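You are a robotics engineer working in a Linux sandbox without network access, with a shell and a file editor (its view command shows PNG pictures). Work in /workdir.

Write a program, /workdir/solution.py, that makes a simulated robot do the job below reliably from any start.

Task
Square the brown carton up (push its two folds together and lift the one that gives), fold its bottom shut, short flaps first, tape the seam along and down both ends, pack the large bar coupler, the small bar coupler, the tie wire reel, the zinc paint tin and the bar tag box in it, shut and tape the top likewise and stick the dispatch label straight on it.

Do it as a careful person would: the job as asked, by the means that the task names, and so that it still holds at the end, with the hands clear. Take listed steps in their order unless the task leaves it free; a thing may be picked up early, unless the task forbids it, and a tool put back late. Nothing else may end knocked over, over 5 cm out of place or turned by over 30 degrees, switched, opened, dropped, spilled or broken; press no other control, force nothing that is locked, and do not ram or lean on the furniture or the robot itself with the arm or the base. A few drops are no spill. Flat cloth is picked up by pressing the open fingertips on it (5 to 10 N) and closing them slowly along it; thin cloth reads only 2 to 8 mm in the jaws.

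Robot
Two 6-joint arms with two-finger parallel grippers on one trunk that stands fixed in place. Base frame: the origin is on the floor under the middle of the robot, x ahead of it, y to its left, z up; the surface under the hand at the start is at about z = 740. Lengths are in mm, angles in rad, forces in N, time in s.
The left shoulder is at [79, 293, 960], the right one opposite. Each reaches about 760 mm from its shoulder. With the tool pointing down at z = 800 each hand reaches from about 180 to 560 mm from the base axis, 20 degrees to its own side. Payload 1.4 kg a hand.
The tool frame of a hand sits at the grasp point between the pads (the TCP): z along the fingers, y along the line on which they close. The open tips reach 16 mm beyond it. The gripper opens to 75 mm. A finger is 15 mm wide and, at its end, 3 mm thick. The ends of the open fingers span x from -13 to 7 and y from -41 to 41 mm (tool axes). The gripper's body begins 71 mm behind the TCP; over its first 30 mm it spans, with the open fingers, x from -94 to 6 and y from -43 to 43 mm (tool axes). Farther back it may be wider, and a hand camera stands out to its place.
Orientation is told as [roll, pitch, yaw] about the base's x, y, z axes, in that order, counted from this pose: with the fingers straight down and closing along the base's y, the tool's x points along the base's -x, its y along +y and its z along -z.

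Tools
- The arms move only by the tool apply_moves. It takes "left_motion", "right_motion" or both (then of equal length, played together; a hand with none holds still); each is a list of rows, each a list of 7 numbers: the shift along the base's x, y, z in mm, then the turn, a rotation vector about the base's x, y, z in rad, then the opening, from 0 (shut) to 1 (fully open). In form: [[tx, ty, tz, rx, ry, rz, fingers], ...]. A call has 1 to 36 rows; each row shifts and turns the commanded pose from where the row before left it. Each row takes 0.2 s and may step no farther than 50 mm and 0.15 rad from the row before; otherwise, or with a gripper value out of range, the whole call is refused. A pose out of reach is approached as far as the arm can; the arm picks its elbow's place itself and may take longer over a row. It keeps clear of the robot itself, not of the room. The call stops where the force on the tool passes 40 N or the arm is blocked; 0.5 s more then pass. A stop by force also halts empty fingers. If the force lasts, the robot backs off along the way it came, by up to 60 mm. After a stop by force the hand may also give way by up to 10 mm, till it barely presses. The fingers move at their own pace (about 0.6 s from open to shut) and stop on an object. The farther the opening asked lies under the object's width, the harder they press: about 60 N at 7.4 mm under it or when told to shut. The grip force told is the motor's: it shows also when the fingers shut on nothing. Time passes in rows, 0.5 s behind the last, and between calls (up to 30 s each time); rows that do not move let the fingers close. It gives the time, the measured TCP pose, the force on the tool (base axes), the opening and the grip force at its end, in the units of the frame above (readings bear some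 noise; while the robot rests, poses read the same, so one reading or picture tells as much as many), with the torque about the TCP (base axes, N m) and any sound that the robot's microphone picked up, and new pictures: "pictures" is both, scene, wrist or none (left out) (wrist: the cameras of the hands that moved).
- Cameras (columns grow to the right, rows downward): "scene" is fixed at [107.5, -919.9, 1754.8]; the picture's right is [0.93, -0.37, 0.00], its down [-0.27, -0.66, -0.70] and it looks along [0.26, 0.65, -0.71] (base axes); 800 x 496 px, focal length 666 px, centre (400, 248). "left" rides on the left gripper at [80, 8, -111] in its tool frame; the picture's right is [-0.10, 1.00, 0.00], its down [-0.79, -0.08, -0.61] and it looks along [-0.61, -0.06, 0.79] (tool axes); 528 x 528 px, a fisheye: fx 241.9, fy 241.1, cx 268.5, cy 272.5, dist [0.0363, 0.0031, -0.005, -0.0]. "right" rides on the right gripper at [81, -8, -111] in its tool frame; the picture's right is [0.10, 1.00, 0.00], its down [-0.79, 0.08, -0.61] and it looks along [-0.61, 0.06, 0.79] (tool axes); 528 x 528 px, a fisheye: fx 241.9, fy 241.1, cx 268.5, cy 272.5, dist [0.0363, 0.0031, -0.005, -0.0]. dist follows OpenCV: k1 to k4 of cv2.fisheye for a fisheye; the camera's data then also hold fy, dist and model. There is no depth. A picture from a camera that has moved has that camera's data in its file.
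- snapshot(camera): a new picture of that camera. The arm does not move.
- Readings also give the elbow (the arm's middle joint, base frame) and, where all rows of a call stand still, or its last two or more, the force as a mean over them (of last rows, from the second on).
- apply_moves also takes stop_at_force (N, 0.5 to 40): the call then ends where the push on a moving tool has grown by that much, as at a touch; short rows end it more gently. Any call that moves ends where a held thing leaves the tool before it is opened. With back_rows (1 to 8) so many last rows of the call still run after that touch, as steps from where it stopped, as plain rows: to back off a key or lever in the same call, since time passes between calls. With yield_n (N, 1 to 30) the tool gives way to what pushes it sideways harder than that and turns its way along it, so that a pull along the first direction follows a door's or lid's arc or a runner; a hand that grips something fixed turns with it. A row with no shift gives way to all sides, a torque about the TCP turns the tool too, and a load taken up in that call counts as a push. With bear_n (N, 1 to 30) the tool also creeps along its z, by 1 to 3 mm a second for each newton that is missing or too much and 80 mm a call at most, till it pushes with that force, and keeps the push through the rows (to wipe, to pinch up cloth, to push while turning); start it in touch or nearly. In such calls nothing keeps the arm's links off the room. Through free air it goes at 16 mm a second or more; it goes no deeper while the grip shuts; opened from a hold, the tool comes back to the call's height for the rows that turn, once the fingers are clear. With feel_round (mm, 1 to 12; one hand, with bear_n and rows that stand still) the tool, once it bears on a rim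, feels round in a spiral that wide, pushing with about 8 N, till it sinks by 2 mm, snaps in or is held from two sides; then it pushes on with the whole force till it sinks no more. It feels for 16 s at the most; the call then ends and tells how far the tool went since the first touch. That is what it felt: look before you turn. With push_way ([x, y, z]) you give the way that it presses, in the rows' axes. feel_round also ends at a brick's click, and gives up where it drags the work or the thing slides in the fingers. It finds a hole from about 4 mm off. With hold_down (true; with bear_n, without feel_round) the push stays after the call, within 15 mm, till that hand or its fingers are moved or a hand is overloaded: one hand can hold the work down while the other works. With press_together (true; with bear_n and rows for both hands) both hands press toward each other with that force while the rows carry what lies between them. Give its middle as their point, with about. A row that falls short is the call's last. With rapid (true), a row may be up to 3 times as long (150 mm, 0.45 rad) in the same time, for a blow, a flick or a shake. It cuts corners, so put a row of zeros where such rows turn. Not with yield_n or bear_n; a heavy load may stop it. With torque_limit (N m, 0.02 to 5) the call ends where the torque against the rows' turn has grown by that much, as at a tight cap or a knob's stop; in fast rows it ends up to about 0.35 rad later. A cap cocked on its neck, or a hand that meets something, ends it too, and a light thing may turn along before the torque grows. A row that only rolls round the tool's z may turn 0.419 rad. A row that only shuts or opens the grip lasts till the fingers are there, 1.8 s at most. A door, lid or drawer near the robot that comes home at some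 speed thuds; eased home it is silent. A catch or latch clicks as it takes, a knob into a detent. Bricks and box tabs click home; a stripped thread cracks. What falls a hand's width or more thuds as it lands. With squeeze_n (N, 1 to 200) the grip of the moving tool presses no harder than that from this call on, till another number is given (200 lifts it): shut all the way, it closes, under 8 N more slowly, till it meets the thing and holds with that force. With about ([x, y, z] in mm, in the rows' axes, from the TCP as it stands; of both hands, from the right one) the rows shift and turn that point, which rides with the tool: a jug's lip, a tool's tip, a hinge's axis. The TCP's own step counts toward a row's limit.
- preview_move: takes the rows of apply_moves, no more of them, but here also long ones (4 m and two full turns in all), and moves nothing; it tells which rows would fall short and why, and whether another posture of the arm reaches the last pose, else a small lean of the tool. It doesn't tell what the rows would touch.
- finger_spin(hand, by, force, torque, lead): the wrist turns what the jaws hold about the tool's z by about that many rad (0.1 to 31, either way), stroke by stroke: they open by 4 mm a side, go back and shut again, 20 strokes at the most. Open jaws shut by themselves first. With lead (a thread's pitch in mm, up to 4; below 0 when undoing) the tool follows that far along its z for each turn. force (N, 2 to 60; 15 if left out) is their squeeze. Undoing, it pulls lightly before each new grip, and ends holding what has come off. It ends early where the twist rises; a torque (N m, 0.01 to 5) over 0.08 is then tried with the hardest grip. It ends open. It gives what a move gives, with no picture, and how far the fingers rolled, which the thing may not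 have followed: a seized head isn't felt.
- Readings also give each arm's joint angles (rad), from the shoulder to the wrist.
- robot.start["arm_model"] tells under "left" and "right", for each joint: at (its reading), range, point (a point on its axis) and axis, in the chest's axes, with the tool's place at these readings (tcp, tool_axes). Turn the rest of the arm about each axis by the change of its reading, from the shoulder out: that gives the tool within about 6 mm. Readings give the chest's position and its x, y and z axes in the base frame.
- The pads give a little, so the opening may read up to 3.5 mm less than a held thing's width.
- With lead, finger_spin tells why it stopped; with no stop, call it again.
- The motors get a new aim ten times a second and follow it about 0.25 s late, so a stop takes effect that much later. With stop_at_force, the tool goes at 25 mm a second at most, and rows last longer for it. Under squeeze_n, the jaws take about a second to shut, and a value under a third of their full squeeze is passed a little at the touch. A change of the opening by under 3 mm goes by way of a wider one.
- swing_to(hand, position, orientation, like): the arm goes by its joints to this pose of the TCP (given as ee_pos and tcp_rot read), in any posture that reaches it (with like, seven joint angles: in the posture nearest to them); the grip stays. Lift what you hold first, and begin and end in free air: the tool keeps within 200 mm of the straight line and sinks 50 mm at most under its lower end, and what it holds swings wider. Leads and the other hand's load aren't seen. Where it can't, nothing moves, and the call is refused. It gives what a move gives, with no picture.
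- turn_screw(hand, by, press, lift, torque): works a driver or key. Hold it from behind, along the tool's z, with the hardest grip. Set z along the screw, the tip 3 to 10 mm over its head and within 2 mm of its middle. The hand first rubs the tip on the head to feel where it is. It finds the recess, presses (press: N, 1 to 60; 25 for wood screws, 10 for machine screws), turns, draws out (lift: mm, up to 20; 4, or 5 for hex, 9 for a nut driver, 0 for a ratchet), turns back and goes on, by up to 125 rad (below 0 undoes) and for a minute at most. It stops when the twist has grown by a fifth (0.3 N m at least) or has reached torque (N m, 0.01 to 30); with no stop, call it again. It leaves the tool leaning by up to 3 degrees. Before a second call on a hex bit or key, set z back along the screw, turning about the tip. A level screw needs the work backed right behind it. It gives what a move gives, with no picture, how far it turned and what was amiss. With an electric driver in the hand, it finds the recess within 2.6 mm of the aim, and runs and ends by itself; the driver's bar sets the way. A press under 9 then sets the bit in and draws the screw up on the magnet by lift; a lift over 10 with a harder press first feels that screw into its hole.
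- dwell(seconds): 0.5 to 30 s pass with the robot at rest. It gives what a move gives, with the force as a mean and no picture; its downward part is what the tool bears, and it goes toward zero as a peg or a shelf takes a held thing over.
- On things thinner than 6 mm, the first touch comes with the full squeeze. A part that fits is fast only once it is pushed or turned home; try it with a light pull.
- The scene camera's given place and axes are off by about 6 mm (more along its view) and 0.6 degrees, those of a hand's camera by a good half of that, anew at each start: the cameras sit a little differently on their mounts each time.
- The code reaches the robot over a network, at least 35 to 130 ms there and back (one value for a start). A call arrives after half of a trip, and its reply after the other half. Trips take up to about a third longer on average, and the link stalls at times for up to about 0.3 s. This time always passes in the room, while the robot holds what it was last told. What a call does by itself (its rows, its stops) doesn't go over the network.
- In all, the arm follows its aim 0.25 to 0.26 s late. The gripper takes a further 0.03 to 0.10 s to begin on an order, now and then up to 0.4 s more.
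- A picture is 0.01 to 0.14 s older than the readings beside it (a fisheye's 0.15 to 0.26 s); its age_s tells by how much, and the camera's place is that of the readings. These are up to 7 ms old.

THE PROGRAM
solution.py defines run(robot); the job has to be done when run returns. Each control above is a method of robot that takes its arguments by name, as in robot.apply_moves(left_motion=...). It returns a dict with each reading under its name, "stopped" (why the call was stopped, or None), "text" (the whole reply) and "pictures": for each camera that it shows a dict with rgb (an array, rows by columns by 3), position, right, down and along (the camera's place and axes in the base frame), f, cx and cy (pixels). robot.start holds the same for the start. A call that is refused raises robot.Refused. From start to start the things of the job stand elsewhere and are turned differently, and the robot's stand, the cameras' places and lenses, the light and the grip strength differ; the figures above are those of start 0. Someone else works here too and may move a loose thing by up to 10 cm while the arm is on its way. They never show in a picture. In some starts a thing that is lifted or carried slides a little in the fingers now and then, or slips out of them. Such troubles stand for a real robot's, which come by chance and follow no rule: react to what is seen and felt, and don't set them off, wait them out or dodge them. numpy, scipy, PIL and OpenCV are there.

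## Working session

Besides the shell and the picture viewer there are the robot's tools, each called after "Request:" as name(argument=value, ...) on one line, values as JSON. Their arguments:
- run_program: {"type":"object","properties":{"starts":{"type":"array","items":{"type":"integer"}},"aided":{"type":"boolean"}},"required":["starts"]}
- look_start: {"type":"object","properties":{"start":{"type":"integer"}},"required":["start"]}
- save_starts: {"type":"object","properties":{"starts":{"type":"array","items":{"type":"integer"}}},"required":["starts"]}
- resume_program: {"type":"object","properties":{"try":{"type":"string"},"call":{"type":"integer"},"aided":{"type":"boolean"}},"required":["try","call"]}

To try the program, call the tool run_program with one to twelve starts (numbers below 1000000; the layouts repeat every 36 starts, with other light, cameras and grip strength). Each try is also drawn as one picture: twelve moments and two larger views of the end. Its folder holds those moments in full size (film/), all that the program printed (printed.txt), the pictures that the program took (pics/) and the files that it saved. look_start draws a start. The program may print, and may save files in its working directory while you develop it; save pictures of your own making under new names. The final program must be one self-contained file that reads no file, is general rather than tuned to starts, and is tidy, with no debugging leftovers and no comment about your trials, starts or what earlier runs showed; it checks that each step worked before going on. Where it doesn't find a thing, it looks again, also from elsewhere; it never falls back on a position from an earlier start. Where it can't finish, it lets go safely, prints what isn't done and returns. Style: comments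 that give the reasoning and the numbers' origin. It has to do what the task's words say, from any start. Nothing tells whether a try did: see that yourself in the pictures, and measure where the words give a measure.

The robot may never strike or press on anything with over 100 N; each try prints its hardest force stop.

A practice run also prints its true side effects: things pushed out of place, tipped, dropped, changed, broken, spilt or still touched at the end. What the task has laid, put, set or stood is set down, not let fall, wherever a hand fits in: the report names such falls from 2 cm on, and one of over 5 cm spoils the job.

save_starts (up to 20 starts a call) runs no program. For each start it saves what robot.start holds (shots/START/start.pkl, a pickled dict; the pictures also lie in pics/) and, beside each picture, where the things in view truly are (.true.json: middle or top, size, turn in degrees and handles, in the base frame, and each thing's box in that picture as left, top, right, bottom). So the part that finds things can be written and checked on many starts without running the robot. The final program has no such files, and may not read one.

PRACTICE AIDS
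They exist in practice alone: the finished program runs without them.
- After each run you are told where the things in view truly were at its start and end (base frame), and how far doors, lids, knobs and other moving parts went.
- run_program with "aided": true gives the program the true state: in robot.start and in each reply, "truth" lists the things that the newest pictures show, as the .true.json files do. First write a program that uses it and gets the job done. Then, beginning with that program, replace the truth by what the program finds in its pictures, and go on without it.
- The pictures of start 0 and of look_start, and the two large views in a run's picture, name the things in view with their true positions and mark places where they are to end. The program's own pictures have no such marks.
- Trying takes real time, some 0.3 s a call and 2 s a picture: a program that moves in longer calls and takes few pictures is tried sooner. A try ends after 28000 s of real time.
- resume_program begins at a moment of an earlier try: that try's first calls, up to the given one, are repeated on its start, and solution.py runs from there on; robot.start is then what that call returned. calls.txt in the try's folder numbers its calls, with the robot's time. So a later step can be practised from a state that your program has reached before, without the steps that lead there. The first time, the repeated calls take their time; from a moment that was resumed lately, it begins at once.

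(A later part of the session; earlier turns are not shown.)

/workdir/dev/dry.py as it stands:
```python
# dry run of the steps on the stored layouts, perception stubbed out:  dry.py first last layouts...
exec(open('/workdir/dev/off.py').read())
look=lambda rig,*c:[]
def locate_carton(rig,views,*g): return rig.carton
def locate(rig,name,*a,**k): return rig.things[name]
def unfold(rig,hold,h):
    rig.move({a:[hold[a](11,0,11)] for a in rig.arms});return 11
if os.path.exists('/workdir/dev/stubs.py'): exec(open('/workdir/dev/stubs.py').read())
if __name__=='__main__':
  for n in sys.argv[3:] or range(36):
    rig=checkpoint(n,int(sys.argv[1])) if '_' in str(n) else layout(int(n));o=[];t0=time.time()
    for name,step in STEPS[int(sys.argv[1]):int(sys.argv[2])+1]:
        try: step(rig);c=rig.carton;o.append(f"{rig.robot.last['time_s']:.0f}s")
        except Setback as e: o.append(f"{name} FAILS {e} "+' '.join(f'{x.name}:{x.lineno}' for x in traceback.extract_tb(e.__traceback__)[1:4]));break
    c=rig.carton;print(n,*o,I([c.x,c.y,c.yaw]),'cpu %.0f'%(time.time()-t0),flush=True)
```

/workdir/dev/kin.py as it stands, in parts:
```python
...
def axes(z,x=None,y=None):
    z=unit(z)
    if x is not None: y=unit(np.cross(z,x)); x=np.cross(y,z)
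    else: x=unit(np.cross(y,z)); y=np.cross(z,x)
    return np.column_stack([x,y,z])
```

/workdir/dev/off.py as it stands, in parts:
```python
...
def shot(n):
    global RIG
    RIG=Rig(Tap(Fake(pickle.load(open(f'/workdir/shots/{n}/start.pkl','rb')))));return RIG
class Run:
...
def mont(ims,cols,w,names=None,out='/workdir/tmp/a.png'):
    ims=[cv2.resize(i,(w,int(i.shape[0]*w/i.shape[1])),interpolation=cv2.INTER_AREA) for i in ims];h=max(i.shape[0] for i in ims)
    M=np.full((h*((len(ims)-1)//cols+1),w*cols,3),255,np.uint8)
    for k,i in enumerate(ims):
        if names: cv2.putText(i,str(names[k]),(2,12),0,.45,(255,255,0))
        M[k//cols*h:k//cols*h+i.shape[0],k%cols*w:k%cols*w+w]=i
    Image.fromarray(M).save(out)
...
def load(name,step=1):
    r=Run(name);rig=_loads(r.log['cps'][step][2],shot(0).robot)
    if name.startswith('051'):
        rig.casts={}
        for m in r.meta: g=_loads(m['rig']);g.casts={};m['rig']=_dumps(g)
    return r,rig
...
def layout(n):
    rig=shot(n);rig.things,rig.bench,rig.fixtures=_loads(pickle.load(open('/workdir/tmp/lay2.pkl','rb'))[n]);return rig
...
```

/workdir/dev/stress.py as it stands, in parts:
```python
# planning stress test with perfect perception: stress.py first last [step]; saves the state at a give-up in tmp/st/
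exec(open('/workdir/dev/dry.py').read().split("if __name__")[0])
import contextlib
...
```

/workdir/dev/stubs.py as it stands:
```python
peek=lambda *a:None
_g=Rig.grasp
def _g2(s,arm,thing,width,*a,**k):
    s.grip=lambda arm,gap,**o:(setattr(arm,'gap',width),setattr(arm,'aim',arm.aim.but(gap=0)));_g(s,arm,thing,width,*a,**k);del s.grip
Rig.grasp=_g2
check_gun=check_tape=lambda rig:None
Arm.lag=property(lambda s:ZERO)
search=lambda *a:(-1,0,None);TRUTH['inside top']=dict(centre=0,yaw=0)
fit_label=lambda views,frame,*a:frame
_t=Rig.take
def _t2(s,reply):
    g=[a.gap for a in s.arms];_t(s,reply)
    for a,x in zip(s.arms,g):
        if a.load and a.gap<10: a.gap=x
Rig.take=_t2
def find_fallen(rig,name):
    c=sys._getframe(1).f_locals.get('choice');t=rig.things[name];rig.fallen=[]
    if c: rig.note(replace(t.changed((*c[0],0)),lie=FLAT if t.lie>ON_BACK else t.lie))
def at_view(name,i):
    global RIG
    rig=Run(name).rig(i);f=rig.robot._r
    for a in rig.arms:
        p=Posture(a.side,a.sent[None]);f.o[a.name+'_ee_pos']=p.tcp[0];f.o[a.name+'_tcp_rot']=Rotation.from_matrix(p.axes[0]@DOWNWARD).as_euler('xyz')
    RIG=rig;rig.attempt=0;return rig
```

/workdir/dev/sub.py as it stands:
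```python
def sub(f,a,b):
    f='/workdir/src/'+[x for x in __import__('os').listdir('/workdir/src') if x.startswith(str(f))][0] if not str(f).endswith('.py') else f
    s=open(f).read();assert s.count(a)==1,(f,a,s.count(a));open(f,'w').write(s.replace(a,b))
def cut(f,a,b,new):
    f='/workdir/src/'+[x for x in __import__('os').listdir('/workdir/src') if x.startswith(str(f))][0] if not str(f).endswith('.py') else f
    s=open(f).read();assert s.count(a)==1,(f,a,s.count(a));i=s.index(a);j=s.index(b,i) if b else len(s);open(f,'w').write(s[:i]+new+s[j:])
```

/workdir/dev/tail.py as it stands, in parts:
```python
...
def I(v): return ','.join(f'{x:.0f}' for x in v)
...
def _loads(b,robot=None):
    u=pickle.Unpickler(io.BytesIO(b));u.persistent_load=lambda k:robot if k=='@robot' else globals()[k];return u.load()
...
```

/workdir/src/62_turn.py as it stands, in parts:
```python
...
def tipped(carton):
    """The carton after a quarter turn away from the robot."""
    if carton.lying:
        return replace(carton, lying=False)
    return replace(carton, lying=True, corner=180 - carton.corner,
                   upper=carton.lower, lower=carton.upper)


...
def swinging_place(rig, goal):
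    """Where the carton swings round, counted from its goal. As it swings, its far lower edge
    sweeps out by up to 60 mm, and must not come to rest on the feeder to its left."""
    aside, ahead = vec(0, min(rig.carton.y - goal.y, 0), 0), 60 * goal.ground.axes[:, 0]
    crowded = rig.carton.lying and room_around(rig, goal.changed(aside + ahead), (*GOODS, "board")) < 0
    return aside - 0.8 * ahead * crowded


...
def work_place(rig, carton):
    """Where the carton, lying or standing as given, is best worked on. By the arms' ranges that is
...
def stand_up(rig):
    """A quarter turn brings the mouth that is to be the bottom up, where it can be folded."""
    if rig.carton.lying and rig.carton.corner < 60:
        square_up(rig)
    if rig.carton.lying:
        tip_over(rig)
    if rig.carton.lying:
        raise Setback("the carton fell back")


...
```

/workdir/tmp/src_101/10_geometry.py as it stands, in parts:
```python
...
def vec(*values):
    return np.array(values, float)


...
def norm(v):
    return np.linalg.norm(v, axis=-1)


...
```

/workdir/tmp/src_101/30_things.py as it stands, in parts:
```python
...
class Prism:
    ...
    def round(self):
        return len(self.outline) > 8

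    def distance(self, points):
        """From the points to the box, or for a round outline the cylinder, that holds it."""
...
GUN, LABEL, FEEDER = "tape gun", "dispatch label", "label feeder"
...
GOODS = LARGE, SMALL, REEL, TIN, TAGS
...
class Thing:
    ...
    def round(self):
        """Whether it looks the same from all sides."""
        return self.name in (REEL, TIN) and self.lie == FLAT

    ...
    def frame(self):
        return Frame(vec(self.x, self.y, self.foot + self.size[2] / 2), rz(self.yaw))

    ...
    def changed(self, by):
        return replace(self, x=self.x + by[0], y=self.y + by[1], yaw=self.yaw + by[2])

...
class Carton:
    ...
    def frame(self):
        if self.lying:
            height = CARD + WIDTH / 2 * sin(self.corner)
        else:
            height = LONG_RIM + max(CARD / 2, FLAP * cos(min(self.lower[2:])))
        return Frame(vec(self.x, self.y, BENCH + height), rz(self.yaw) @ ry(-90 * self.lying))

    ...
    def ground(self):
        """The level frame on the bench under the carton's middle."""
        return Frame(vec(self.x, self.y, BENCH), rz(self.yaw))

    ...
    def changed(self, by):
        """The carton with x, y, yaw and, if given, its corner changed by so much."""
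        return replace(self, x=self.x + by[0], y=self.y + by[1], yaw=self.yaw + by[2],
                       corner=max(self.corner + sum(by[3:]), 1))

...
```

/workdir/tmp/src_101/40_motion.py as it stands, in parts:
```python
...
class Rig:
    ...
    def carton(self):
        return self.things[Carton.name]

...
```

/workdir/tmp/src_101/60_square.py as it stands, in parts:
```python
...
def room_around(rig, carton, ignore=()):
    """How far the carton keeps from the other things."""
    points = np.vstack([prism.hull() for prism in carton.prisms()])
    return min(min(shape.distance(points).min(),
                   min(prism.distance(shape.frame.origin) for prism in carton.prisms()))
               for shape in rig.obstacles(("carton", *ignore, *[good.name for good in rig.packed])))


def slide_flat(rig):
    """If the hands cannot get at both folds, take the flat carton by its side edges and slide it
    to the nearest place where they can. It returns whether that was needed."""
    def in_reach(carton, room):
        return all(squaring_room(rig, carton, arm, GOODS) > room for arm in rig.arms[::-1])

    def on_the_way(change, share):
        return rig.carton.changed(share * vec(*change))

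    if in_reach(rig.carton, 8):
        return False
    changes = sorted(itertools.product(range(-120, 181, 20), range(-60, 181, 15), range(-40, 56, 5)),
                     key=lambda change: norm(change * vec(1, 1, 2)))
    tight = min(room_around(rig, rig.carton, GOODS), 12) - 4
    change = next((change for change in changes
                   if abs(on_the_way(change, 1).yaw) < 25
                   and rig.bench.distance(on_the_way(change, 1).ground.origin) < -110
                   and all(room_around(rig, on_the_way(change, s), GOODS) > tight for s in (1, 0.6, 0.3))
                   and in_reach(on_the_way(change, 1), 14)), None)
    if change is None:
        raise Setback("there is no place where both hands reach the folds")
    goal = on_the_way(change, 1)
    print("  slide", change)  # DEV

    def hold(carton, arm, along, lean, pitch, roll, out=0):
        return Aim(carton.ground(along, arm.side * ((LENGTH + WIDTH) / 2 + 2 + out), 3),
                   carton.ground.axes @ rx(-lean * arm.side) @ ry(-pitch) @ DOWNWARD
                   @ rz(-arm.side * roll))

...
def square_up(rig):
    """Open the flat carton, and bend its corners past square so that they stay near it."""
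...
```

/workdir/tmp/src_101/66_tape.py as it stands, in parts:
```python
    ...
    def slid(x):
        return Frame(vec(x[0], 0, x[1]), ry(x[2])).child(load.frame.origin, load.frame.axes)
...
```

View /workdir/tmp/a.png

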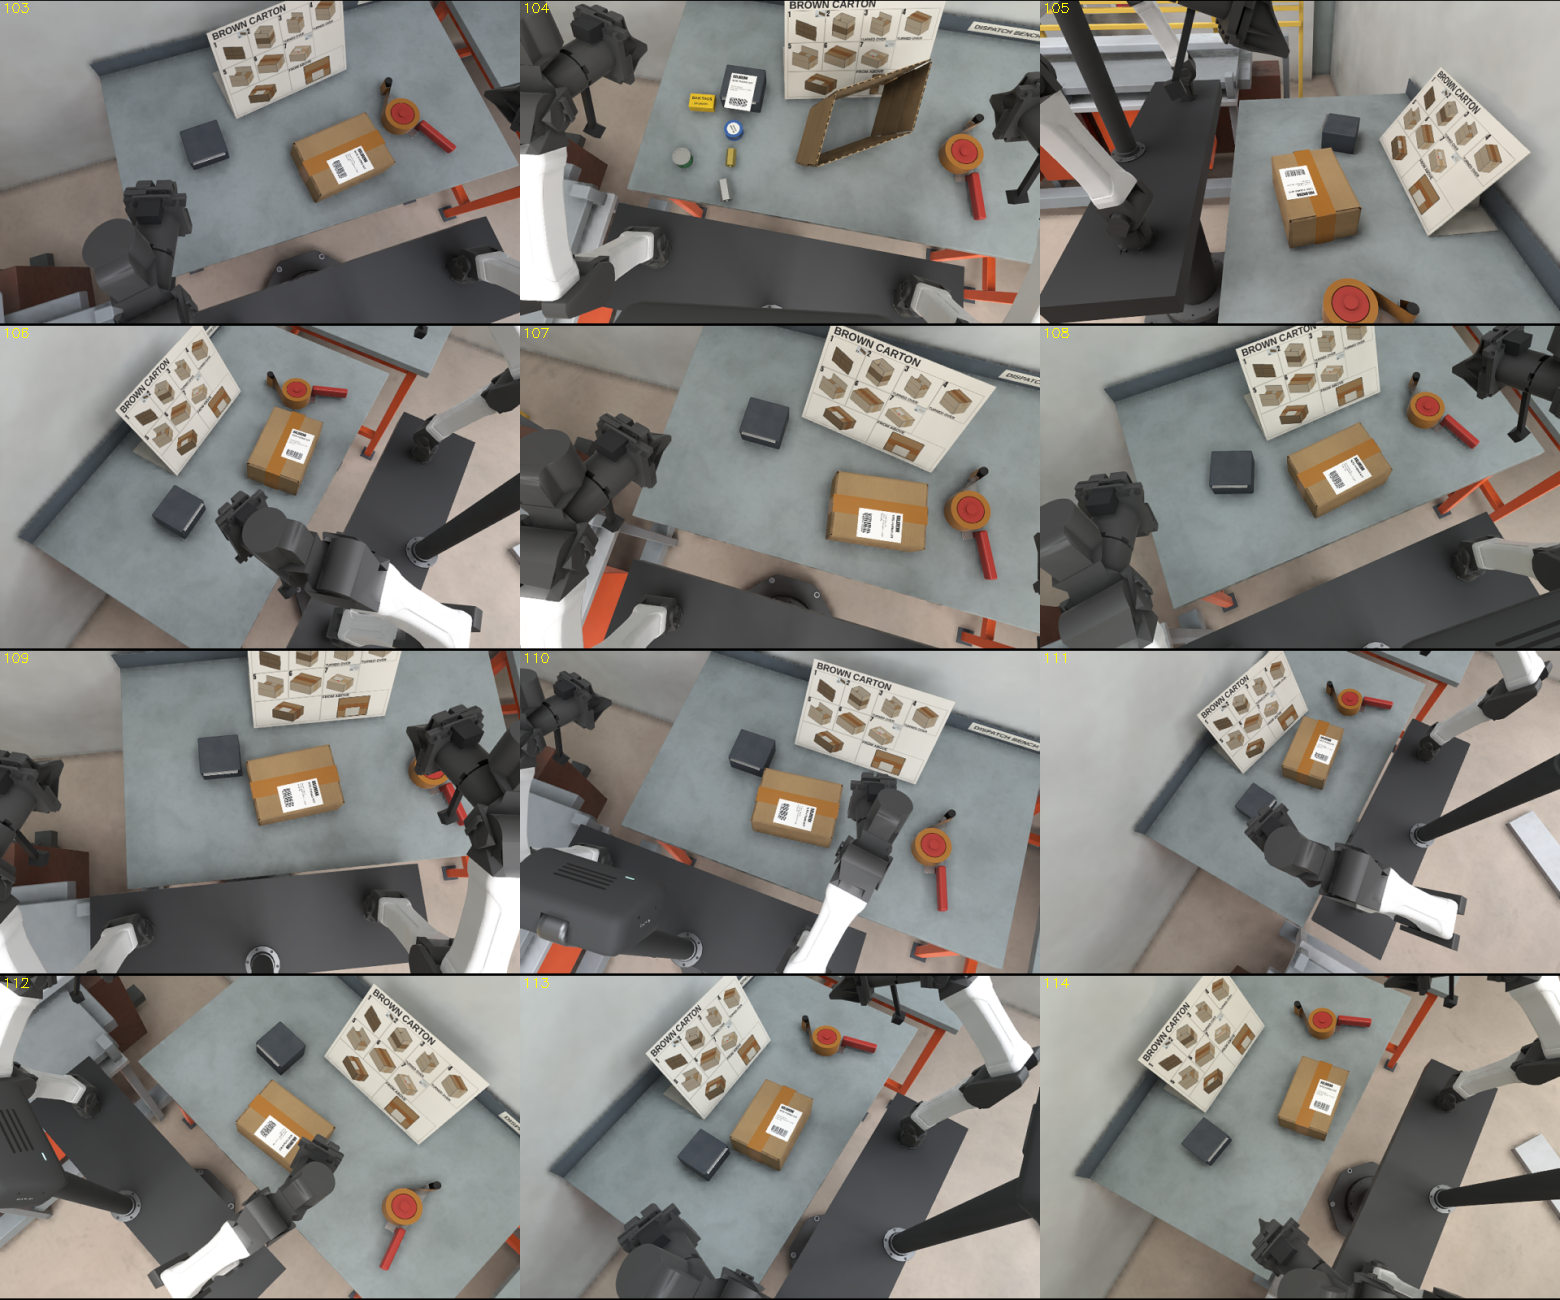

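View /workdir/runs/101_start104/film.png

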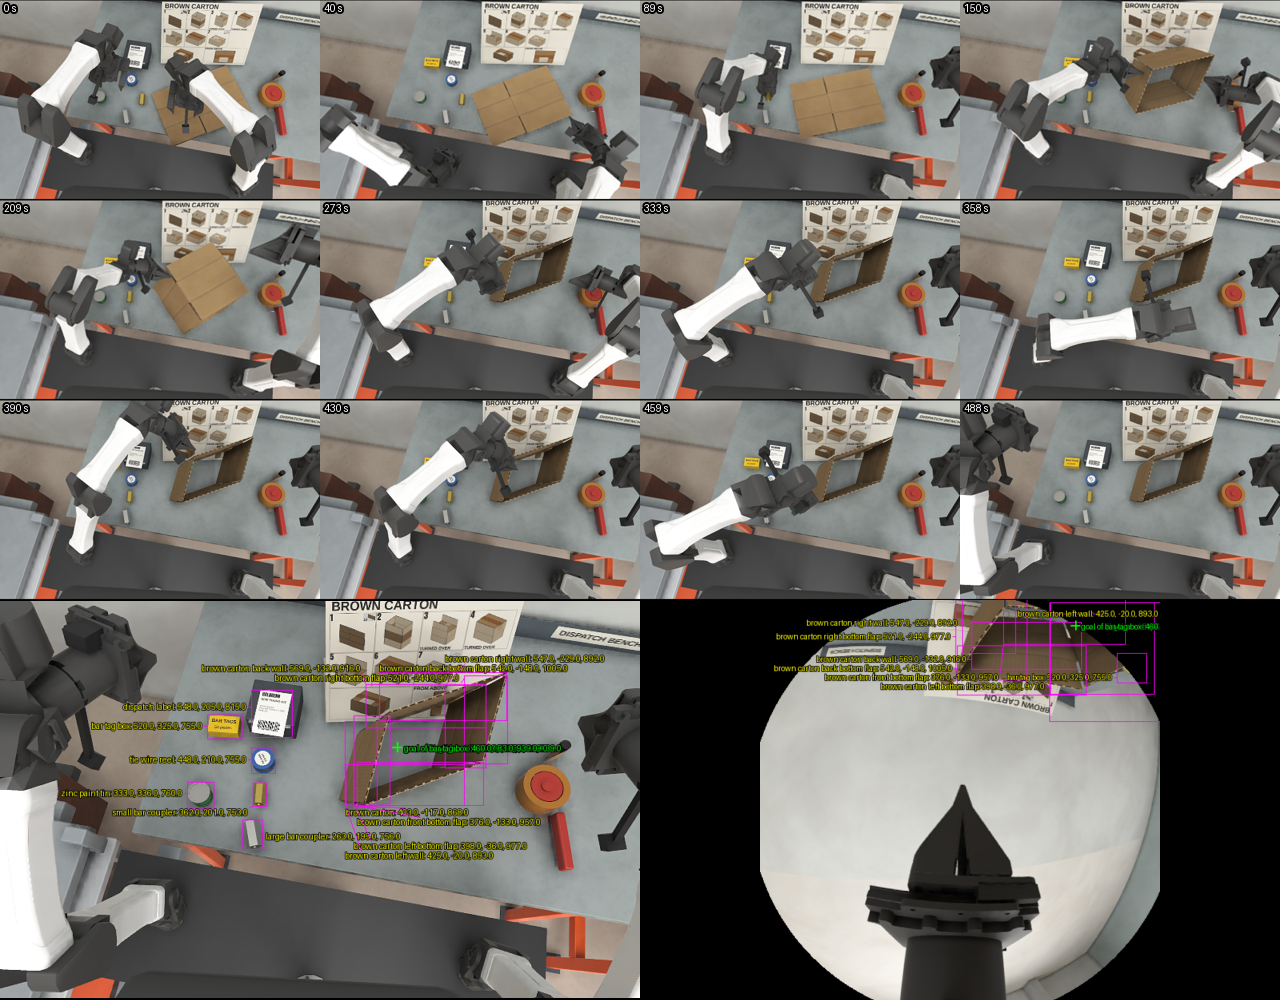

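```bash
cd /workdir; cat > tmp/t1.py <<'E'
__name__='x'
exec(open('/workdir/dev/dry.py').read())
import io,contextlib
for n in map(int,sys.argv[1:]):
    rig=layout(n)
    try:
      with contextlib.redirect_stdout(io.StringIO()):
        square_up(rig)
        pl=work_place(rig,tipped(rig.carton))
    except Setback as e: print(n,e,flush=True);continue
    goal=replace(tipped(rig.carton),x=pl[0],y=pl[1],yaw=pl[2],corner=90)
    aside, ahead = vec(0, min(rig.carton.y - goal.y, 0), 0), 60 * goal.ground.axes[:, 0]
    ig=(*GOODS,FEEDER,GUN)
    print(n,'lying',I([rig.carton.x,rig.carton.y,rig.carton.yaw]),'goal',I(pl),'board: lying',I([room_around(rig,rig.carton,ig)]),'goal',I([room_around(rig,goal,ig)]),'swing',I([room_around(rig,goal.changed(aside),ig)]),I([room_around(rig,goal.changed(aside+ahead),ig)]),'sw',I(swinging_place(rig,goal)),flush=True)
E
(python3 tmp/t1.py 32 0 1 2 3 4 5 6 7 9 10 11 12 13 14 15 16 > tmp/o1 &  python3 tmp/t1.py 17 19 20 21 22 23 24 25 26 27 28 29 30 31 33 34 35 > tmp/o2; wait); cat tmp/o1 tmp/o2; grep -n "def find_board" -A40 src/57_survey.py
```

```text
32 lying 366,-45,22 goal 440,-137,6 board: lying 132 goal 123 swing 123 63 sw 0,0,0
0 lying 415,-140,4 goal 440,-137,6 board: lying 95 goal 114 swing 114 55 sw 0,-3,0
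1 lying 354,-161,-0 goal 440,-137,6 board: lying 125 goal 75 swing 75 17 sw 0,-24,0
2 lying 410,-161,0 goal 440,-137,6 board: lying 124 goal 131 swing 131 71 sw 0,-24,0
3 lying 368,-41,-7 goal 440,-137,6 board: lying 123 goal 59 swing 59 4 sw 0,0,0
4 lying 462,-163,-0 goal 440,-137,6 board: lying 125 goal 183 swing 183 123 sw 0,-26,0
5 lying 400,-159,-0 goal 440,-137,6 board: lying 125 goal 121 swing 121 62 sw 0,-22,0
6 lying 461,-57,13 goal 440,-137,6 board: lying 165 goal 240 swing 240 180 sw 0,0,0
7 lying 413,-206,-8 goal 440,-137,6 board: lying 141 goal 162 swing 160 101 sw 0,-69,0
9 lying 460,-179,5 goal 440,-137,6 board: lying 156 goal 218 swing 221 161 sw 0,-42,0
10 lying 414,-111,0 goal 440,-137,6 board: lying 124 goal 135 swing 135 75 sw 0,0,0
11 lying 373,-49,1 goal 440,-137,6 board: lying 172 goal 144 swing 144 84 sw 0,0,0
12 lying 434,-218,1 goal 440,-137,6 board: lying 175 goal 206 swing 206 147 sw 0,-81,0
13 lying 511,-39,-6 goal 440,-137,6 board: lying 113 goal 240 swing 240 181 sw 0,0,0
14 lying 369,-54,-2 goal 440,-137,6 board: lying 110 goal 86 swing 86 27 sw 0,0,0
15 lying 493,-142,-4 goal 440,-137,6 board: lying 141 goal 235 swing 234 175 sw 0,-5,0
16 lying 517,-161,-0 goal 440,-137,6 board: lying 125 goal 238 swing 238 178 sw 0,-24,0
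17 lying 404,-59,0 goal 440,-137,6 board: lying 148 goal 162 swing 162 102 sw 0,0,0
19 lying 455,-105,0 goal 440,-137,6 board: lying 134 goal 184 swing 184 124 sw 0,0,0
20 lying 415,-6,11 goal 440,-137,6 board: lying 183 goal 196 swing 196 137 sw 0,0,0
21 lying 456,-158,-0 goal 440,-137,6 board: lying 125 goal 177 swing 176 117 sw 0,-21,0
22 lying 388,-142,-6 goal 440,-137,6 board: lying 169 goal 156 swing 155 96 sw 0,-5,0
23 lying 395,-121,-9 goal 440,-137,6 board: lying 108 goal 103 swing 103 45 sw 0,0,0
24 lying 443,-157,6 goal 440,-137,6 board: lying 146 goal 194 swing 196 136 sw 0,-20,0
25 lying 456,-164,-17 goal 440,-137,6 board: lying 85 goal 172 swing 172 113 sw 0,-27,0
26 lying 444,-160,5 goal 440,-137,6 board: lying 145 goal 193 swing 192 133 sw 0,-23,0
27 lying 510,-11,0 goal 440,-137,6 board: lying 120 goal 227 swing 227 167 sw 0,0,0
28 lying 510,-161,0 goal 440,-137,6 board: lying 128 goal 235 swing 235 175 sw 0,-24,0
29 lying 478,-205,2 goal 440,-137,6 board: lying 161 goal 238 swing 239 179 sw 0,-68,0
30 lying 442,-209,-2 goal 440,-137,6 board: lying 143 goal 187 swing 187 127 sw 0,-72,0
31 lying 501,21,11 goal 440,-137,6 board: lying 51 goal 176 swing 176 116 sw 0,0,0
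33 lying 329,-83,7 goal 440,-137,6 board: lying 196 goal 133 swing 133 74 sw 0,0,0
34 lying 460,-11,0 goal 440,-137,6 board: lying 123 goal 189 swing 189 129 sw 0,0,0
35 lying 450,-18,6 goal 440,-137,6 board: lying 126 goal 183 swing 183 124 sw 0,0,0
47:def find_board(rig, views):
48-    """The instruction board, 420 by 300 mm, stands behind the carton and leans back."""
49-    carton = rig.carton
50-    middle = carton.frame(0, 60, -300)[:2]
51-    plan = Plan(views, middle - 450, middle + 450, 6, carton.prisms())
52-    score, x, y, yaw = plan.match([(patch(3, 60, 420), "steel")],
53-                                  carton.yaw + np.arange(-45, 46, 3), norm(plan.xy - middle) < 200)
54-    foot = Frame(vec(x, y, BENCH), rz(yaw)).child((-30, 0, 0), ry(20))
55-    return [block("board", foot.child((30, 0, 150)), (60, 440, 320))] if score > 0.15 else []
56-
57-
58-def on_top(thing):
59-    return thing.name == GUN and thing.foot > FLOOR
60-
61-
62-def search(rig, views, known, reach):
63-    """Look for a thing within `reach` of where it was known. It returns by how much its edges are
64-    plainer than they need be, how likely it is all in all, and the thing as it is seen."""
65-    name, middle, patches = known.name, known.frame.origin[:2], pattern(known)
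66-    others = [prism for thing in rig.things.values() if thing.name != name
67-              for prism in thing.prisms()]
68-    corners = rig.bench.frame.world(BOX_CORNERS * rig.bench.extent)[:, :2]
69-    span = reach + max(norm(p.frame.origin[:2]) + norm(p.extent[:2]) for p, *_ in patches)
70-    low, high = np.clip([middle - span, middle + span], corners.min(0), corners.max(0))
71-    others = [prism for prism in others if prism.distance(vec(*middle, BENCH)) < span + 150]
72-    plan = Plan(views, low - 30, high + 30, 3 if name in GOODS else 5, others)
73-    points = np.dstack([plan.xy, np.full(plan.xy.shape[:2], known.foot + 10)])
74-    overhang = 20 if name == GUN else -10  # the gun's handle may stand out over the bench's edge
75-    allowed = ((rig.bench.distance(points) < overhang) & (norm(plan.xy - middle) < reach)
76-               & ((rig.carton.covers(points) == (known.foot >= FLOOR)) | on_top(known)))
77-    for prism in others:
78-        allowed &= prism.distance(points) > 3
79-    for board in rig.fixtures:  # its pictures are not the things
80-        allowed &= (np.abs(board.frame.local(points)[..., :2] - (200, 0)) > (240, 230)).any(-1)
81-    yaws = {GUN: range(-180, 180, 4), FEEDER: range(90, 270, 5)}.get(
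82-        name, known.yaw + np.arange(-90, 90, 6))
83-    score, x, y, yaw = plan.match(patches, [known.yaw] if known.round else yaws, allowed, known.foot)
84-    print(f"  search {name} {known.lie} {known.foot:.0f} {score:.2f}", I([x, y]), end="")  # DEV
85-    guesses = [replace(known, x=x, y=y, yaw=yaw)] * (score > 0.22)
86-    if name == GUN:  # along its length, its colours tell its place only roughly
87-        guesses = [guess.changed(by * guess.frame.axes[:, 0]) for guess in guesses for by in (0, -12, 12)]
```

```bash
cd /workdir; cat > tmp/t2.py <<'E'
exec(open('/workdir/dev/off.py').read())
fs=sorted(glob.glob('runs/101_start104/pics/*_scene.png'),key=lambda f:int(os.path.basename(f).split('_')[0]))
fs=[f for f in fs if 70<=int(os.path.basename(f).split('_')[0])<=190]
ims=[np.array(Image.open(f).convert('RGB'))[:330,200:760] for f in fs[:14]]
ims+=[shot(n).robot._r.start['pictures']['scene']['rgb'] for n in (8,18)]
mont(ims,4,390,[os.path.basename(f) for f in fs[:14]]+[8,18])
for n in (8,18):
    rig=layout(n)
    print(n,{k:I([v.x,v.y,v.yaw]) for k,v in rig.things.items()})
E
python3 tmp/t2.py; ls -d runs/*_start8 runs/*_start18 runs/*_start44 runs/*_start54 | tail -8
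```

```text
8 {'carton': '184,-435,-53', 'label feeder': '436,-224,-223', 'bar tag box': '590,-106,125', 'tie wire reel': '324,-150,-70', 'zinc paint tin': '366,-65,158', 'small bar coupler': '368,57,-44', 'large bar coupler': '489,40,188', 'tape gun': '-143,-560,-35'}
18 {'carton': '199,-382,-45', 'tape gun': '-87,-626,-34', 'bar tag box': '599,-149,-45', 'tie wire reel': '414,-146,-180', 'zinc paint tin': '429,40,-119', 'small bar coupler': '634,-94,137', 'large bar coupler': '353,-6,210', 'label feeder': '531,-290,-225'}
runs/091_start44
runs/091_start54ls: cannot access 'runs/*_start8': No such file or directory
ls: cannot access 'runs/*_start18': No such file or directory
```

View /workdir/tmp/a.png

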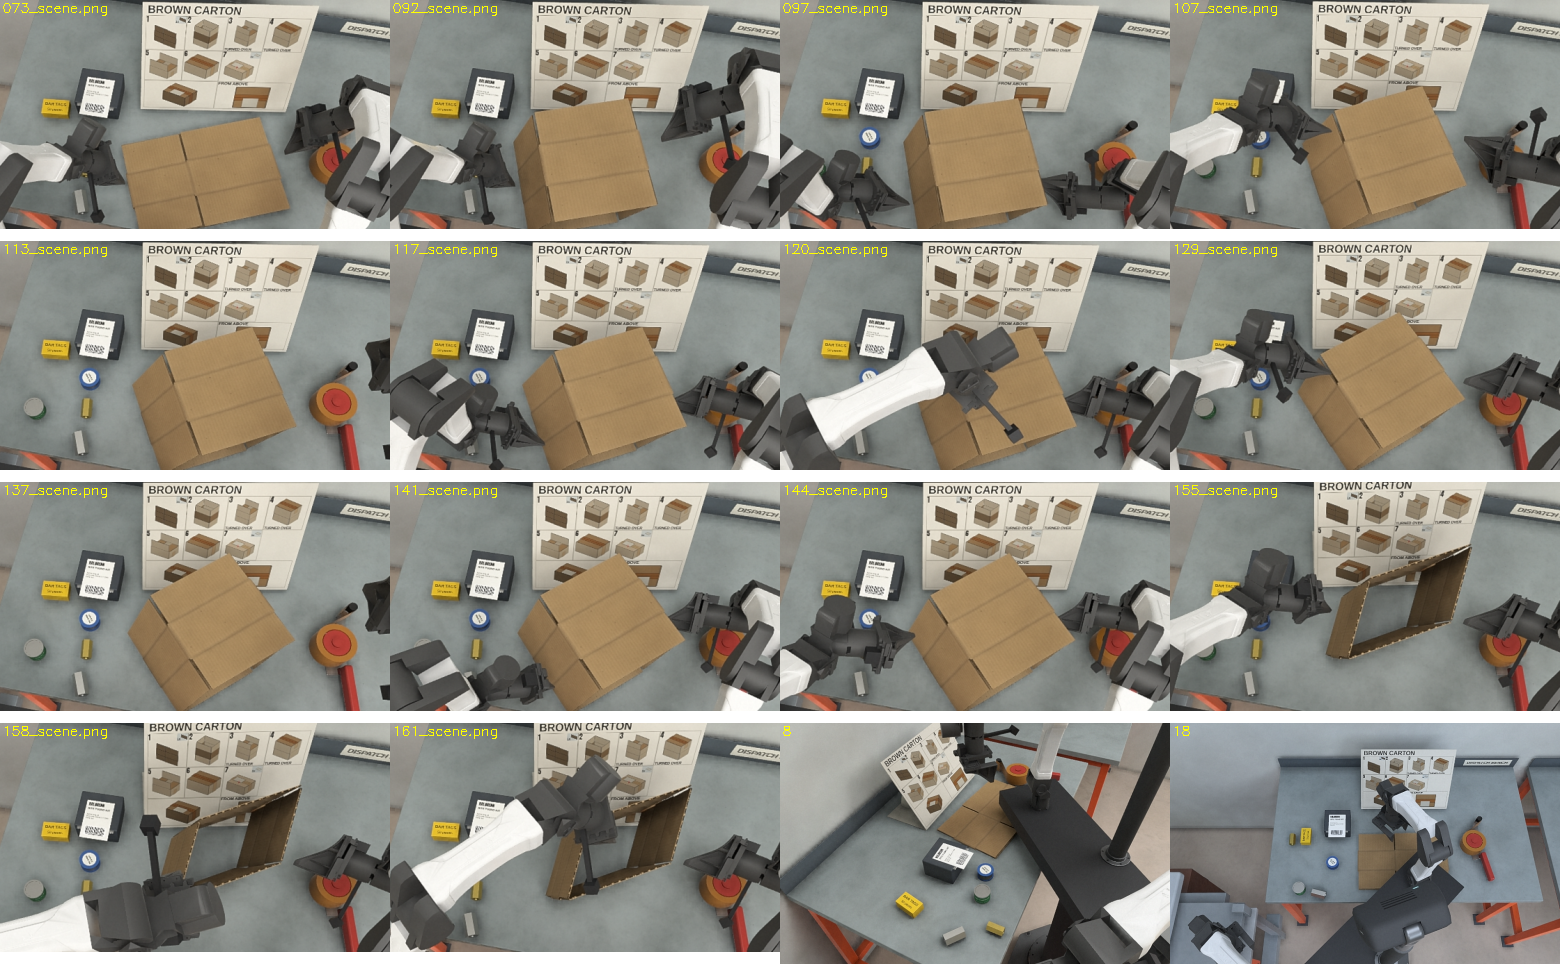

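```bash
cd /workdir; cat > tmp/t2.py <<'E'
exec(open('/workdir/dev/off.py').read())
rig=layout(32)
b=rig.fixtures[0]
print(I(b.frame.origin), b.frame.axes.round(2), I([b.distance(vec(546,-6,787)),b.distance(vec(670,-212,787))]), {k:I([v.x,v.y,v.yaw]) for k,v in rig.things.items()})
for f in glob.glob('shots/32/pics/*scene*.true.json'):
    t=json.load(open(f)); print(str(t)[:100]); print([ (x.get('name')) for x in (t if isinstance(t,list) else t.get('things',[]))])
print(os.listdir('runs/101_start104/film'))
fs=sorted(glob.glob('runs/101_start104/pics/*.png'),key=lambda f:int(os.path.basename(f).split('_')[0]))
fs=[f for f in fs if int(os.path.basename(f).split('_')[0]) in (95,96,105,106,153,154,157,160)]
ims=[np.array(Image.open(f).convert('RGB')) for f in fs]
mont(ims,4,390,[os.path.basename(f) for f in fs])
E
python3 tmp/t2.py; sed -n 78,100p runs/101_start104/calls.txt | tr '\n' ';'
```

```text
745,-144,871 [[ 0.9  0.   0.3]
 [ 0.   1.   0. ]
 [-0.3  0.   0.9]] 129,12 {'carton': '392,-138,32', 'tape gun': '364,-497,9', 'label feeder': '574,205,-179', 'bar tag box': '520,325,-84', 'tie wire reel': '448,210,38', 'zinc paint tin': '333,336,-60', 'small bar coupler': '361,141,7', 'large bar coupler': '263,195,202'}
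{'time_s': 0.0, 'things': [{'name': 'brown carton', 'centre': [347.0, -67.0, 742.0], 'size': [240.0,
['brown carton', 'large bar coupler', 'brown carton inside', 'small bar coupler', 'tie wire reel', 'zinc paint tin', 'bar tag box', 'dispatch label', 'brown carton left bottom flap', 'brown carton left wall', 'brown carton front bottom flap', 'brown carton left top flap', 'brown carton front top flap', 'brown carton back bottom flap', 'brown carton back wall', 'label feeder']
['10_459s.png', '06_333s.png', '02_89s.png', '11_488s.png', '04_209s.png', '07_358s.png', '03_150s.png', '00_0s.png', '05_273s.png', '09_430s.png', '01_40s.png', '08_390s.png']
78 138.4 s snapshot;79 138.5 s snapshot;80 138.6 s snapshot;81 140.1 s apply_moves;82 140.9 s apply_moves;83 141.7 s apply_moves;84 144.1 s apply_moves;85 149.5 s apply_moves;86 153.5 s apply_moves;87 153.6 s snapshot;88 153.7 s snapshot;89 153.8 s snapshot;90 156.1 s apply_moves;91 161.7 s apply_moves;92 161.8 s snapshot;93 161.9 s snapshot;94 162.0 s snapshot;95 170.1 s apply_moves;96 170.2 s snapshot;97 170.3 s snapshot;98 170.4 s snapshot;99 176.9 s apply_moves;100 176.9 s snapshot;
```

View /workdir/tmp/a.png

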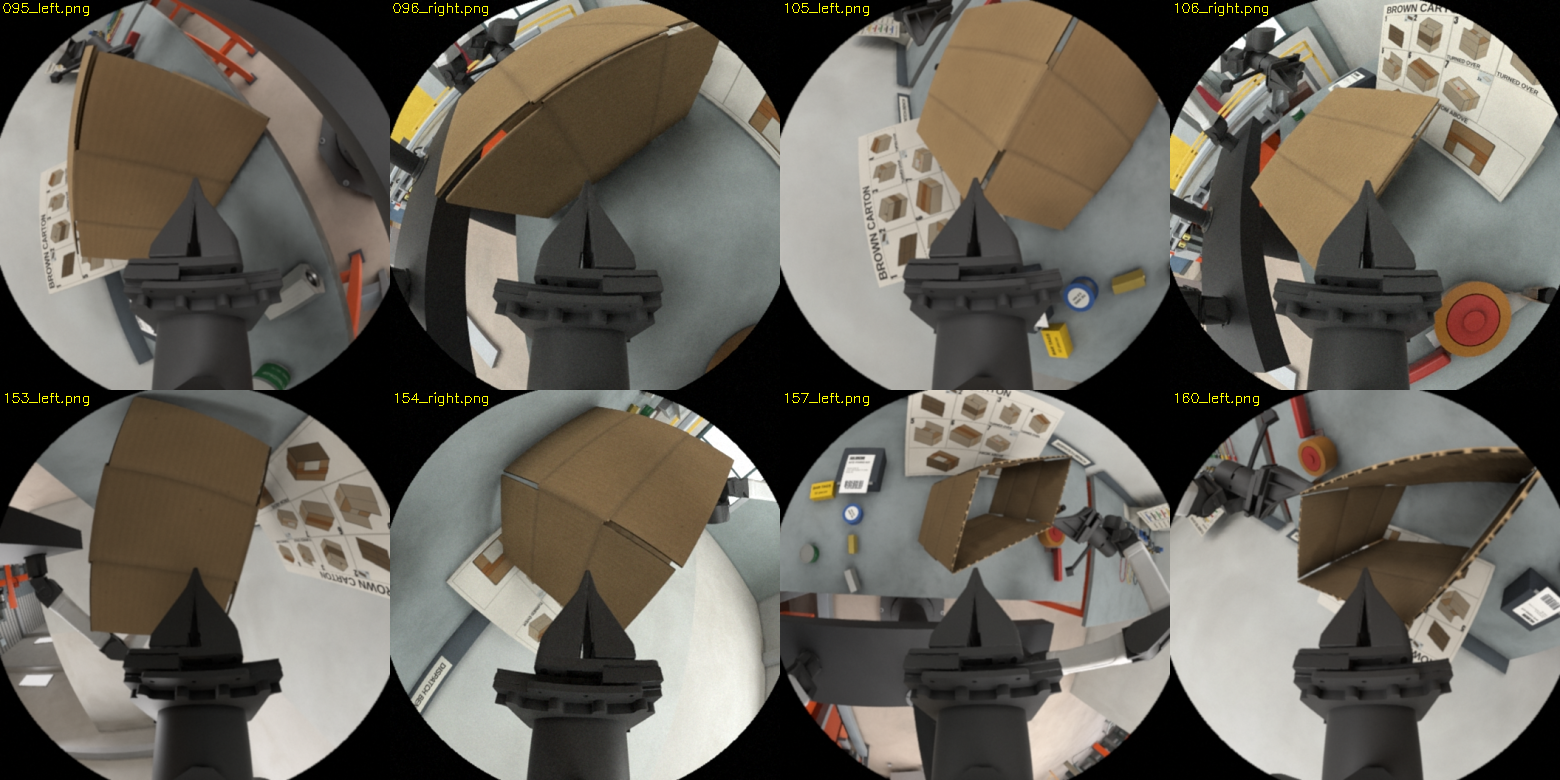

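View /workdir/runs/101_start104/film/03_150s.png

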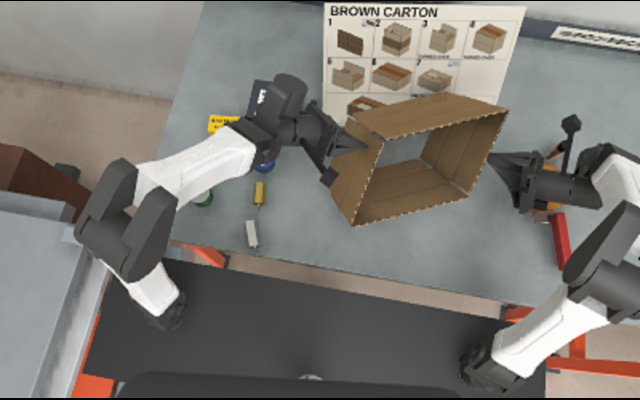

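```bash
cd /workdir; cat > tmp/t2.py <<'E'
exec(open('/workdir/dev/off.py').read())
for d in sorted(glob.glob('runs/09[1-9]_start*')):
    try:
        r=Run(os.path.basename(d)); o=[]
        for st in (2,3):
            c=_loads(r.log['cps'][st][2]).carton; o.append(I([c.x,c.y,c.yaw,c.corner]))
        print(os.path.basename(d),o,[l.strip()[:70] for l in open(d+'/printed.txt') if l.startswith('stand it')][:2])
    except Exception as e: pass
E
python3 tmp/t2.py 2>&1 | tail -50; grep -n "def match_carton" -A34 src/57_survey.py; grep -n "^class View" -A28 src/50_vision.py
```

```text
091_start37 ['360,-207,2,72', '433,-136,7,69'] []
091_start39 ['361,-75,-4,72', '439,-138,7,74'] []
091_start40 ['465,-180,1,73', '433,-135,4,92'] []
091_start41 ['404,-182,-1,71', '434,-135,5,76'] []
091_start42 ['474,-95,12,73', '433,-139,6,83'] []
091_start43 ['409,-228,-7,74', '432,-138,4,92'] []
091_start45 ['462,-203,5,73', '438,-138,8,71'] []
091_start46 ['412,-132,-1,74', '434,-135,6,83'] []
091_start47 ['372,-75,-1,72', '438,-140,4,88'] []
091_start52 ['511,-184,1,75', '432,-137,3,97'] []
092_start48 ['440,-234,-1,74', '436,-134,8,74'] []
092_start49 ['516,-56,-9,71', '438,-139,4,89'] []
092_start50 ['368,-75,-3,72', '435,-139,5,84'] []
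092_start51 ['494,-162,-3,72', '435,-135,5,86'] []
092_start53 ['410,-76,2,72', '434,-138,7,76'] []
092_start56 ['419,-24,8,74', '430,-139,4,95'] []
092_start57 ['457,-180,-1,72', '430,-135,8,81'] []
092_start58 ['385,-165,-5,72', '436,-139,4,90'] []
092_start59 ['392,-137,-8,73', '430,-137,4,94'] []
092_start60 ['452,-171,5,74', '438,-138,4,96'] []
092_start61 ['449,-178,-19,75', '431,-136,6,90'] []
097_start1001 ['484,-217,2,75', '453,-135,7,82'] []
097_start1034 ['449,-170,2,75', '435,-137,5,93'] []
097_start1054 ['419,-129,1,75', '438,-136,7,82'] []
097_start55 ['458,-125,2,75', '437,-139,5,83'] []
097_start62 ['449,-169,3,74', '434,-137,4,92'] []
097_start63 ['509,-28,-2,75', '436,-141,3,89'] []
097_start66 ['441,-235,-3,73', '436,-137,7,80'] []
097_start67 ['505,1,8,72', '435,-139,8,82'] []
097_start68 ['380,-80,8,73', '435,-138,5,84'] []
097_start69 ['350,-112,2,73', '432,-132,3,82'] []
097_start70 ['469,-24,0,73', '430,-138,5,91'] []
097_start71 ['456,-32,6,76', '433,-140,4,94'] []
208:def match_carton(rig, views, guess):
209-    """The carton like `guess` that the views show, and how well they show it (1 at best)."""
210-    others = [prism for name, thing in rig.things.items() if name in (GUN, FEEDER)
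211-              for prism in thing.prisms()]
212-    screens = [Shadowgraph(view, guess.frame.origin, others) for view in views]
213-    plate = np.array([(0, 1, 1), (0, -1, 1), (0, -1, -1), (0, 1, -1)])
214-
215-    def shadows(carton):
216-        plates = np.array([prism.frame.world(plate * prism.extent) for prism in carton.prisms()])
217-        return [(screen.shadow(plates), screen.card) for screen in screens]
218-
219-    def merits(changes):
220-        return vec(*[sum(2 * (shadow & card).sum() - shadow.sum()
221-                         for shadow, card in shadows(guess.changed(change)))
222-                     for change in changes]) - 8 * norm(changes / spread) ** 2
223-
224-    stiff = guess.taped or guess.corner < 8
225-    spread = vec(45, 45, 15, 1e-3 if stiff else 12 if guess.lying else 5)
226-    carton = guess.changed(rig.hunt(merits, [0 * spread], spread, np.geomspace(1, 0.08, 10), 32, 4)[1])
227-    for sides in [(), SIDES[2:]][:1 + (not guess.lying and guess.upper != SHUT)]:
228-        for side in sides:
229-            carton = measure_flap(views, carton, side)
230-        result = fit(views, lambda x: carton.changed(x).prisms(), spread / 5, 10, others=others)
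231-        carton = carton.changed(result.x)
232-    both = either = 0
233-    for shadow, card in shadows(carton):
234-        near = cv2.dilate(shadow.astype(np.uint8), np.ones((13, 13))) > 0
235-        both, either = both + (shadow & card).sum(), either + (shadow | card & near).sum()
236-    print(f"  match {both / max(either, 200):.2f} {result.support:.2f} {result.count}", I([carton.x, carton.y, carton.yaw, carton.corner, *carton.upper[2:]]))  # DEV
237-    return carton, min(both / max(either, 200), result.support)
238-
239-
240-def locate_carton(rig, views, *guesses):
241-    """Fit the carton to the hands' views and the scene: as it is known, or as one of the guesses."""
242-    views, guesses = views + look(rig, "scene"), [rig.carton, *guesses]
74:class View:
75-    """A picture, and how the arms stood when it was taken."""
76-
77-    def __init__(self, rig, camera, picture):
78-        self.camera, self.lens = camera, picture
79-        self.rgb = np.ascontiguousarray(picture["rgb"])
80-        self.given = Frame(vec(*picture["position"]), Rotation.from_matrix(
81-            np.column_stack([picture[axis] for axis in ("right", "down", "along")])).as_matrix())
82-        self.stance = {arm.name: (arm.read[None], arm.effort[None], arm.gap) for arm in rig.arms}
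83-        colours = tint(cv2.resize(self.rgb, None, fx=0.25, fy=0.25, interpolation=cv2.INTER_AREA))
84-        colours = colours[colours[..., 2] > 4.3]  # dark places have no tint to speak of
85-        if rig.bench is None:  # during the survey the carton is flat and evenly lit
86-            rig.casts[camera] = max(rig.casts.get(camera, NO_CAST), colour_cast(colours))
87-        self.cast = vec(*rig.casts.get(camera, NO_CAST)[1], 0)
88-        bench = colours[likeness(colours - self.cast, "bench") > 0.9]
89-        self.cast[2] = np.median(bench[:, 2]) if len(bench) > 200 else 4.9
90-        self.frame = self.robot_balls = None
91-        self.place(rig)
92-
93-    def place(self, rig, loads_hide=True):
94-        """Work out where the camera and the arms truly were, by the present calibration."""
95-        self.frame = self.given.child(rig.scene_faults[:3], rotation(rig.scene_faults[3:]))
96-        balls = []
97-        for arm in rig.arms:
98-            read, effort, gap = self.stance[arm.name]
99-            hand, links = arm.balls(arm.true_joints(read, effort), gap)
100-            balls += [hand[0, :None if loads_hide else len(FINGERS) + len(HAND_BODY)], links[0]]
101-            if arm.name == self.camera:
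102-                self.frame = hand_cameras(arm, [self], arm.faults)[0]
```

```bash
cd /workdir; cat > tmp/e.py <<'E'
exec(open('/workdir/dev/sub.py').read())
sub(60,'''    to the nearest place where they can. It returns whether that was needed."""''',
'''    to the nearest place where they can. It is also turned back if it lies far askew to the left,
    for once it is open its leaning ends give the tips little hold. It returns whether it slid."""''')
sub(60,'''    if in_reach(rig.carton, 8):
        return False
''','''    reached = in_reach(rig.carton, 8)
    if reached and rig.carton.yaw < 15:
        return False
''')
sub(60,'''                     key=lambda change: norm(change * vec(1, 1, 2)))''',
'''                     key=lambda change: norm(change * vec(1, 1, 2))
                     + 12 * max(rig.carton.yaw + change[2] - 11, 0))''')
sub(60,'''    if change is None:
        raise''','''    if reached and not (change and change[2]):
        return False
    if change is None:
        raise''')
sub(62,'''    if rig.carton.lying and rig.carton.corner < 60:
''','''    if rig.carton.lying and rig.carton.corner < 68 - 2 * rig.attempt:
''')
E
python3 tmp/e.py; cat > tmp/t1.py <<'E'
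__name__='x'
exec(open('/workdir/dev/dry.py').read())
import io,contextlib
for n in map(int,sys.argv[1:]):
    rig=layout(n);b=io.StringIO();t0=time.time();y0=rig.carton.yaw
    try:
      with contextlib.redirect_stdout(b):
        square_up(rig);c=rig.carton;stand_up(rig)
    except Setback as e: print(n,e,flush=True);continue
    print(n,I([y0]),'lying',I([c.x,c.y,c.yaw]),[l.strip()[:28] for l in b.getvalue().split('\n') if 'slide' in l or 'shift' in l],'%.0f'%(time.time()-t0),flush=True)
E
(python3 tmp/t1.py 32 0 3 6 7 9 10 11 12 13 14 15 > tmp/o1 &  python3 tmp/t1.py 17 20 22 23 24 25 26 29 30 31 33 35 > tmp/o2; wait); cat tmp/o1 tmp/o2
```

```text
32 32 lying 364,-70,7 ['slide (-20, 0, -25)'] 5
0 4 lying 415,-140,4 [] 4
3 -32 lying 368,-41,-7 ['slide (0, 15, 25)'] 9
6 23 lying 473,-85,3 ['slide (-20, 0, -20)'] 6
7 -8 lying 413,-206,-8 [] 5
9 20 lying 460,-179,5 ['slide (0, 0, -15)'] 6
10 0 lying 414,-111,0 ['shift small bar coupler (90,'] 7
11 1 lying 373,-49,1 [] 4
12 31 lying 434,-218,1 ['slide (-20, 0, -30)'] 7
13 -11 lying 511,-39,-6 ['slide (0, 0, 5)'] 6
14 -2 lying 369,-54,-2 [] 4
15 -4 lying 493,-142,-4 [] 5
17 0 lying 404,-59,0 ['shift large bar coupler (0, '] 8
20 31 lying 415,-6,11 ['slide (-20, 30, -20)'] 6
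22 -6 lying 388,-142,-6 [] 5
23 -19 lying 395,-121,-9 ['slide (-20, 0, 10)'] 8
24 21 lying 443,-157,6 ['slide (-20, 0, -15)'] 6
25 -17 lying 456,-164,-17 ['shift tie wire reel (0, 12) '] 8
26 30 lying 444,-160,5 ['slide (-20, 30, -25)'] 6
29 22 lying 478,-205,2 ['slide (-80, 15, -20)', 'shift tie wire reel (0, 0) 3'] 19
30 -2 lying 442,-209,-2 [] 4
31 16 lying 501,21,11 ['slide (-20, 45, -5)', 'shift bar tag box (0, 0) 360'] 10
33 7 lying 329,-83,7 [] 3
35 6 lying 450,-18,6 ['shift tie wire reel (0, 0) 4'] 6
```

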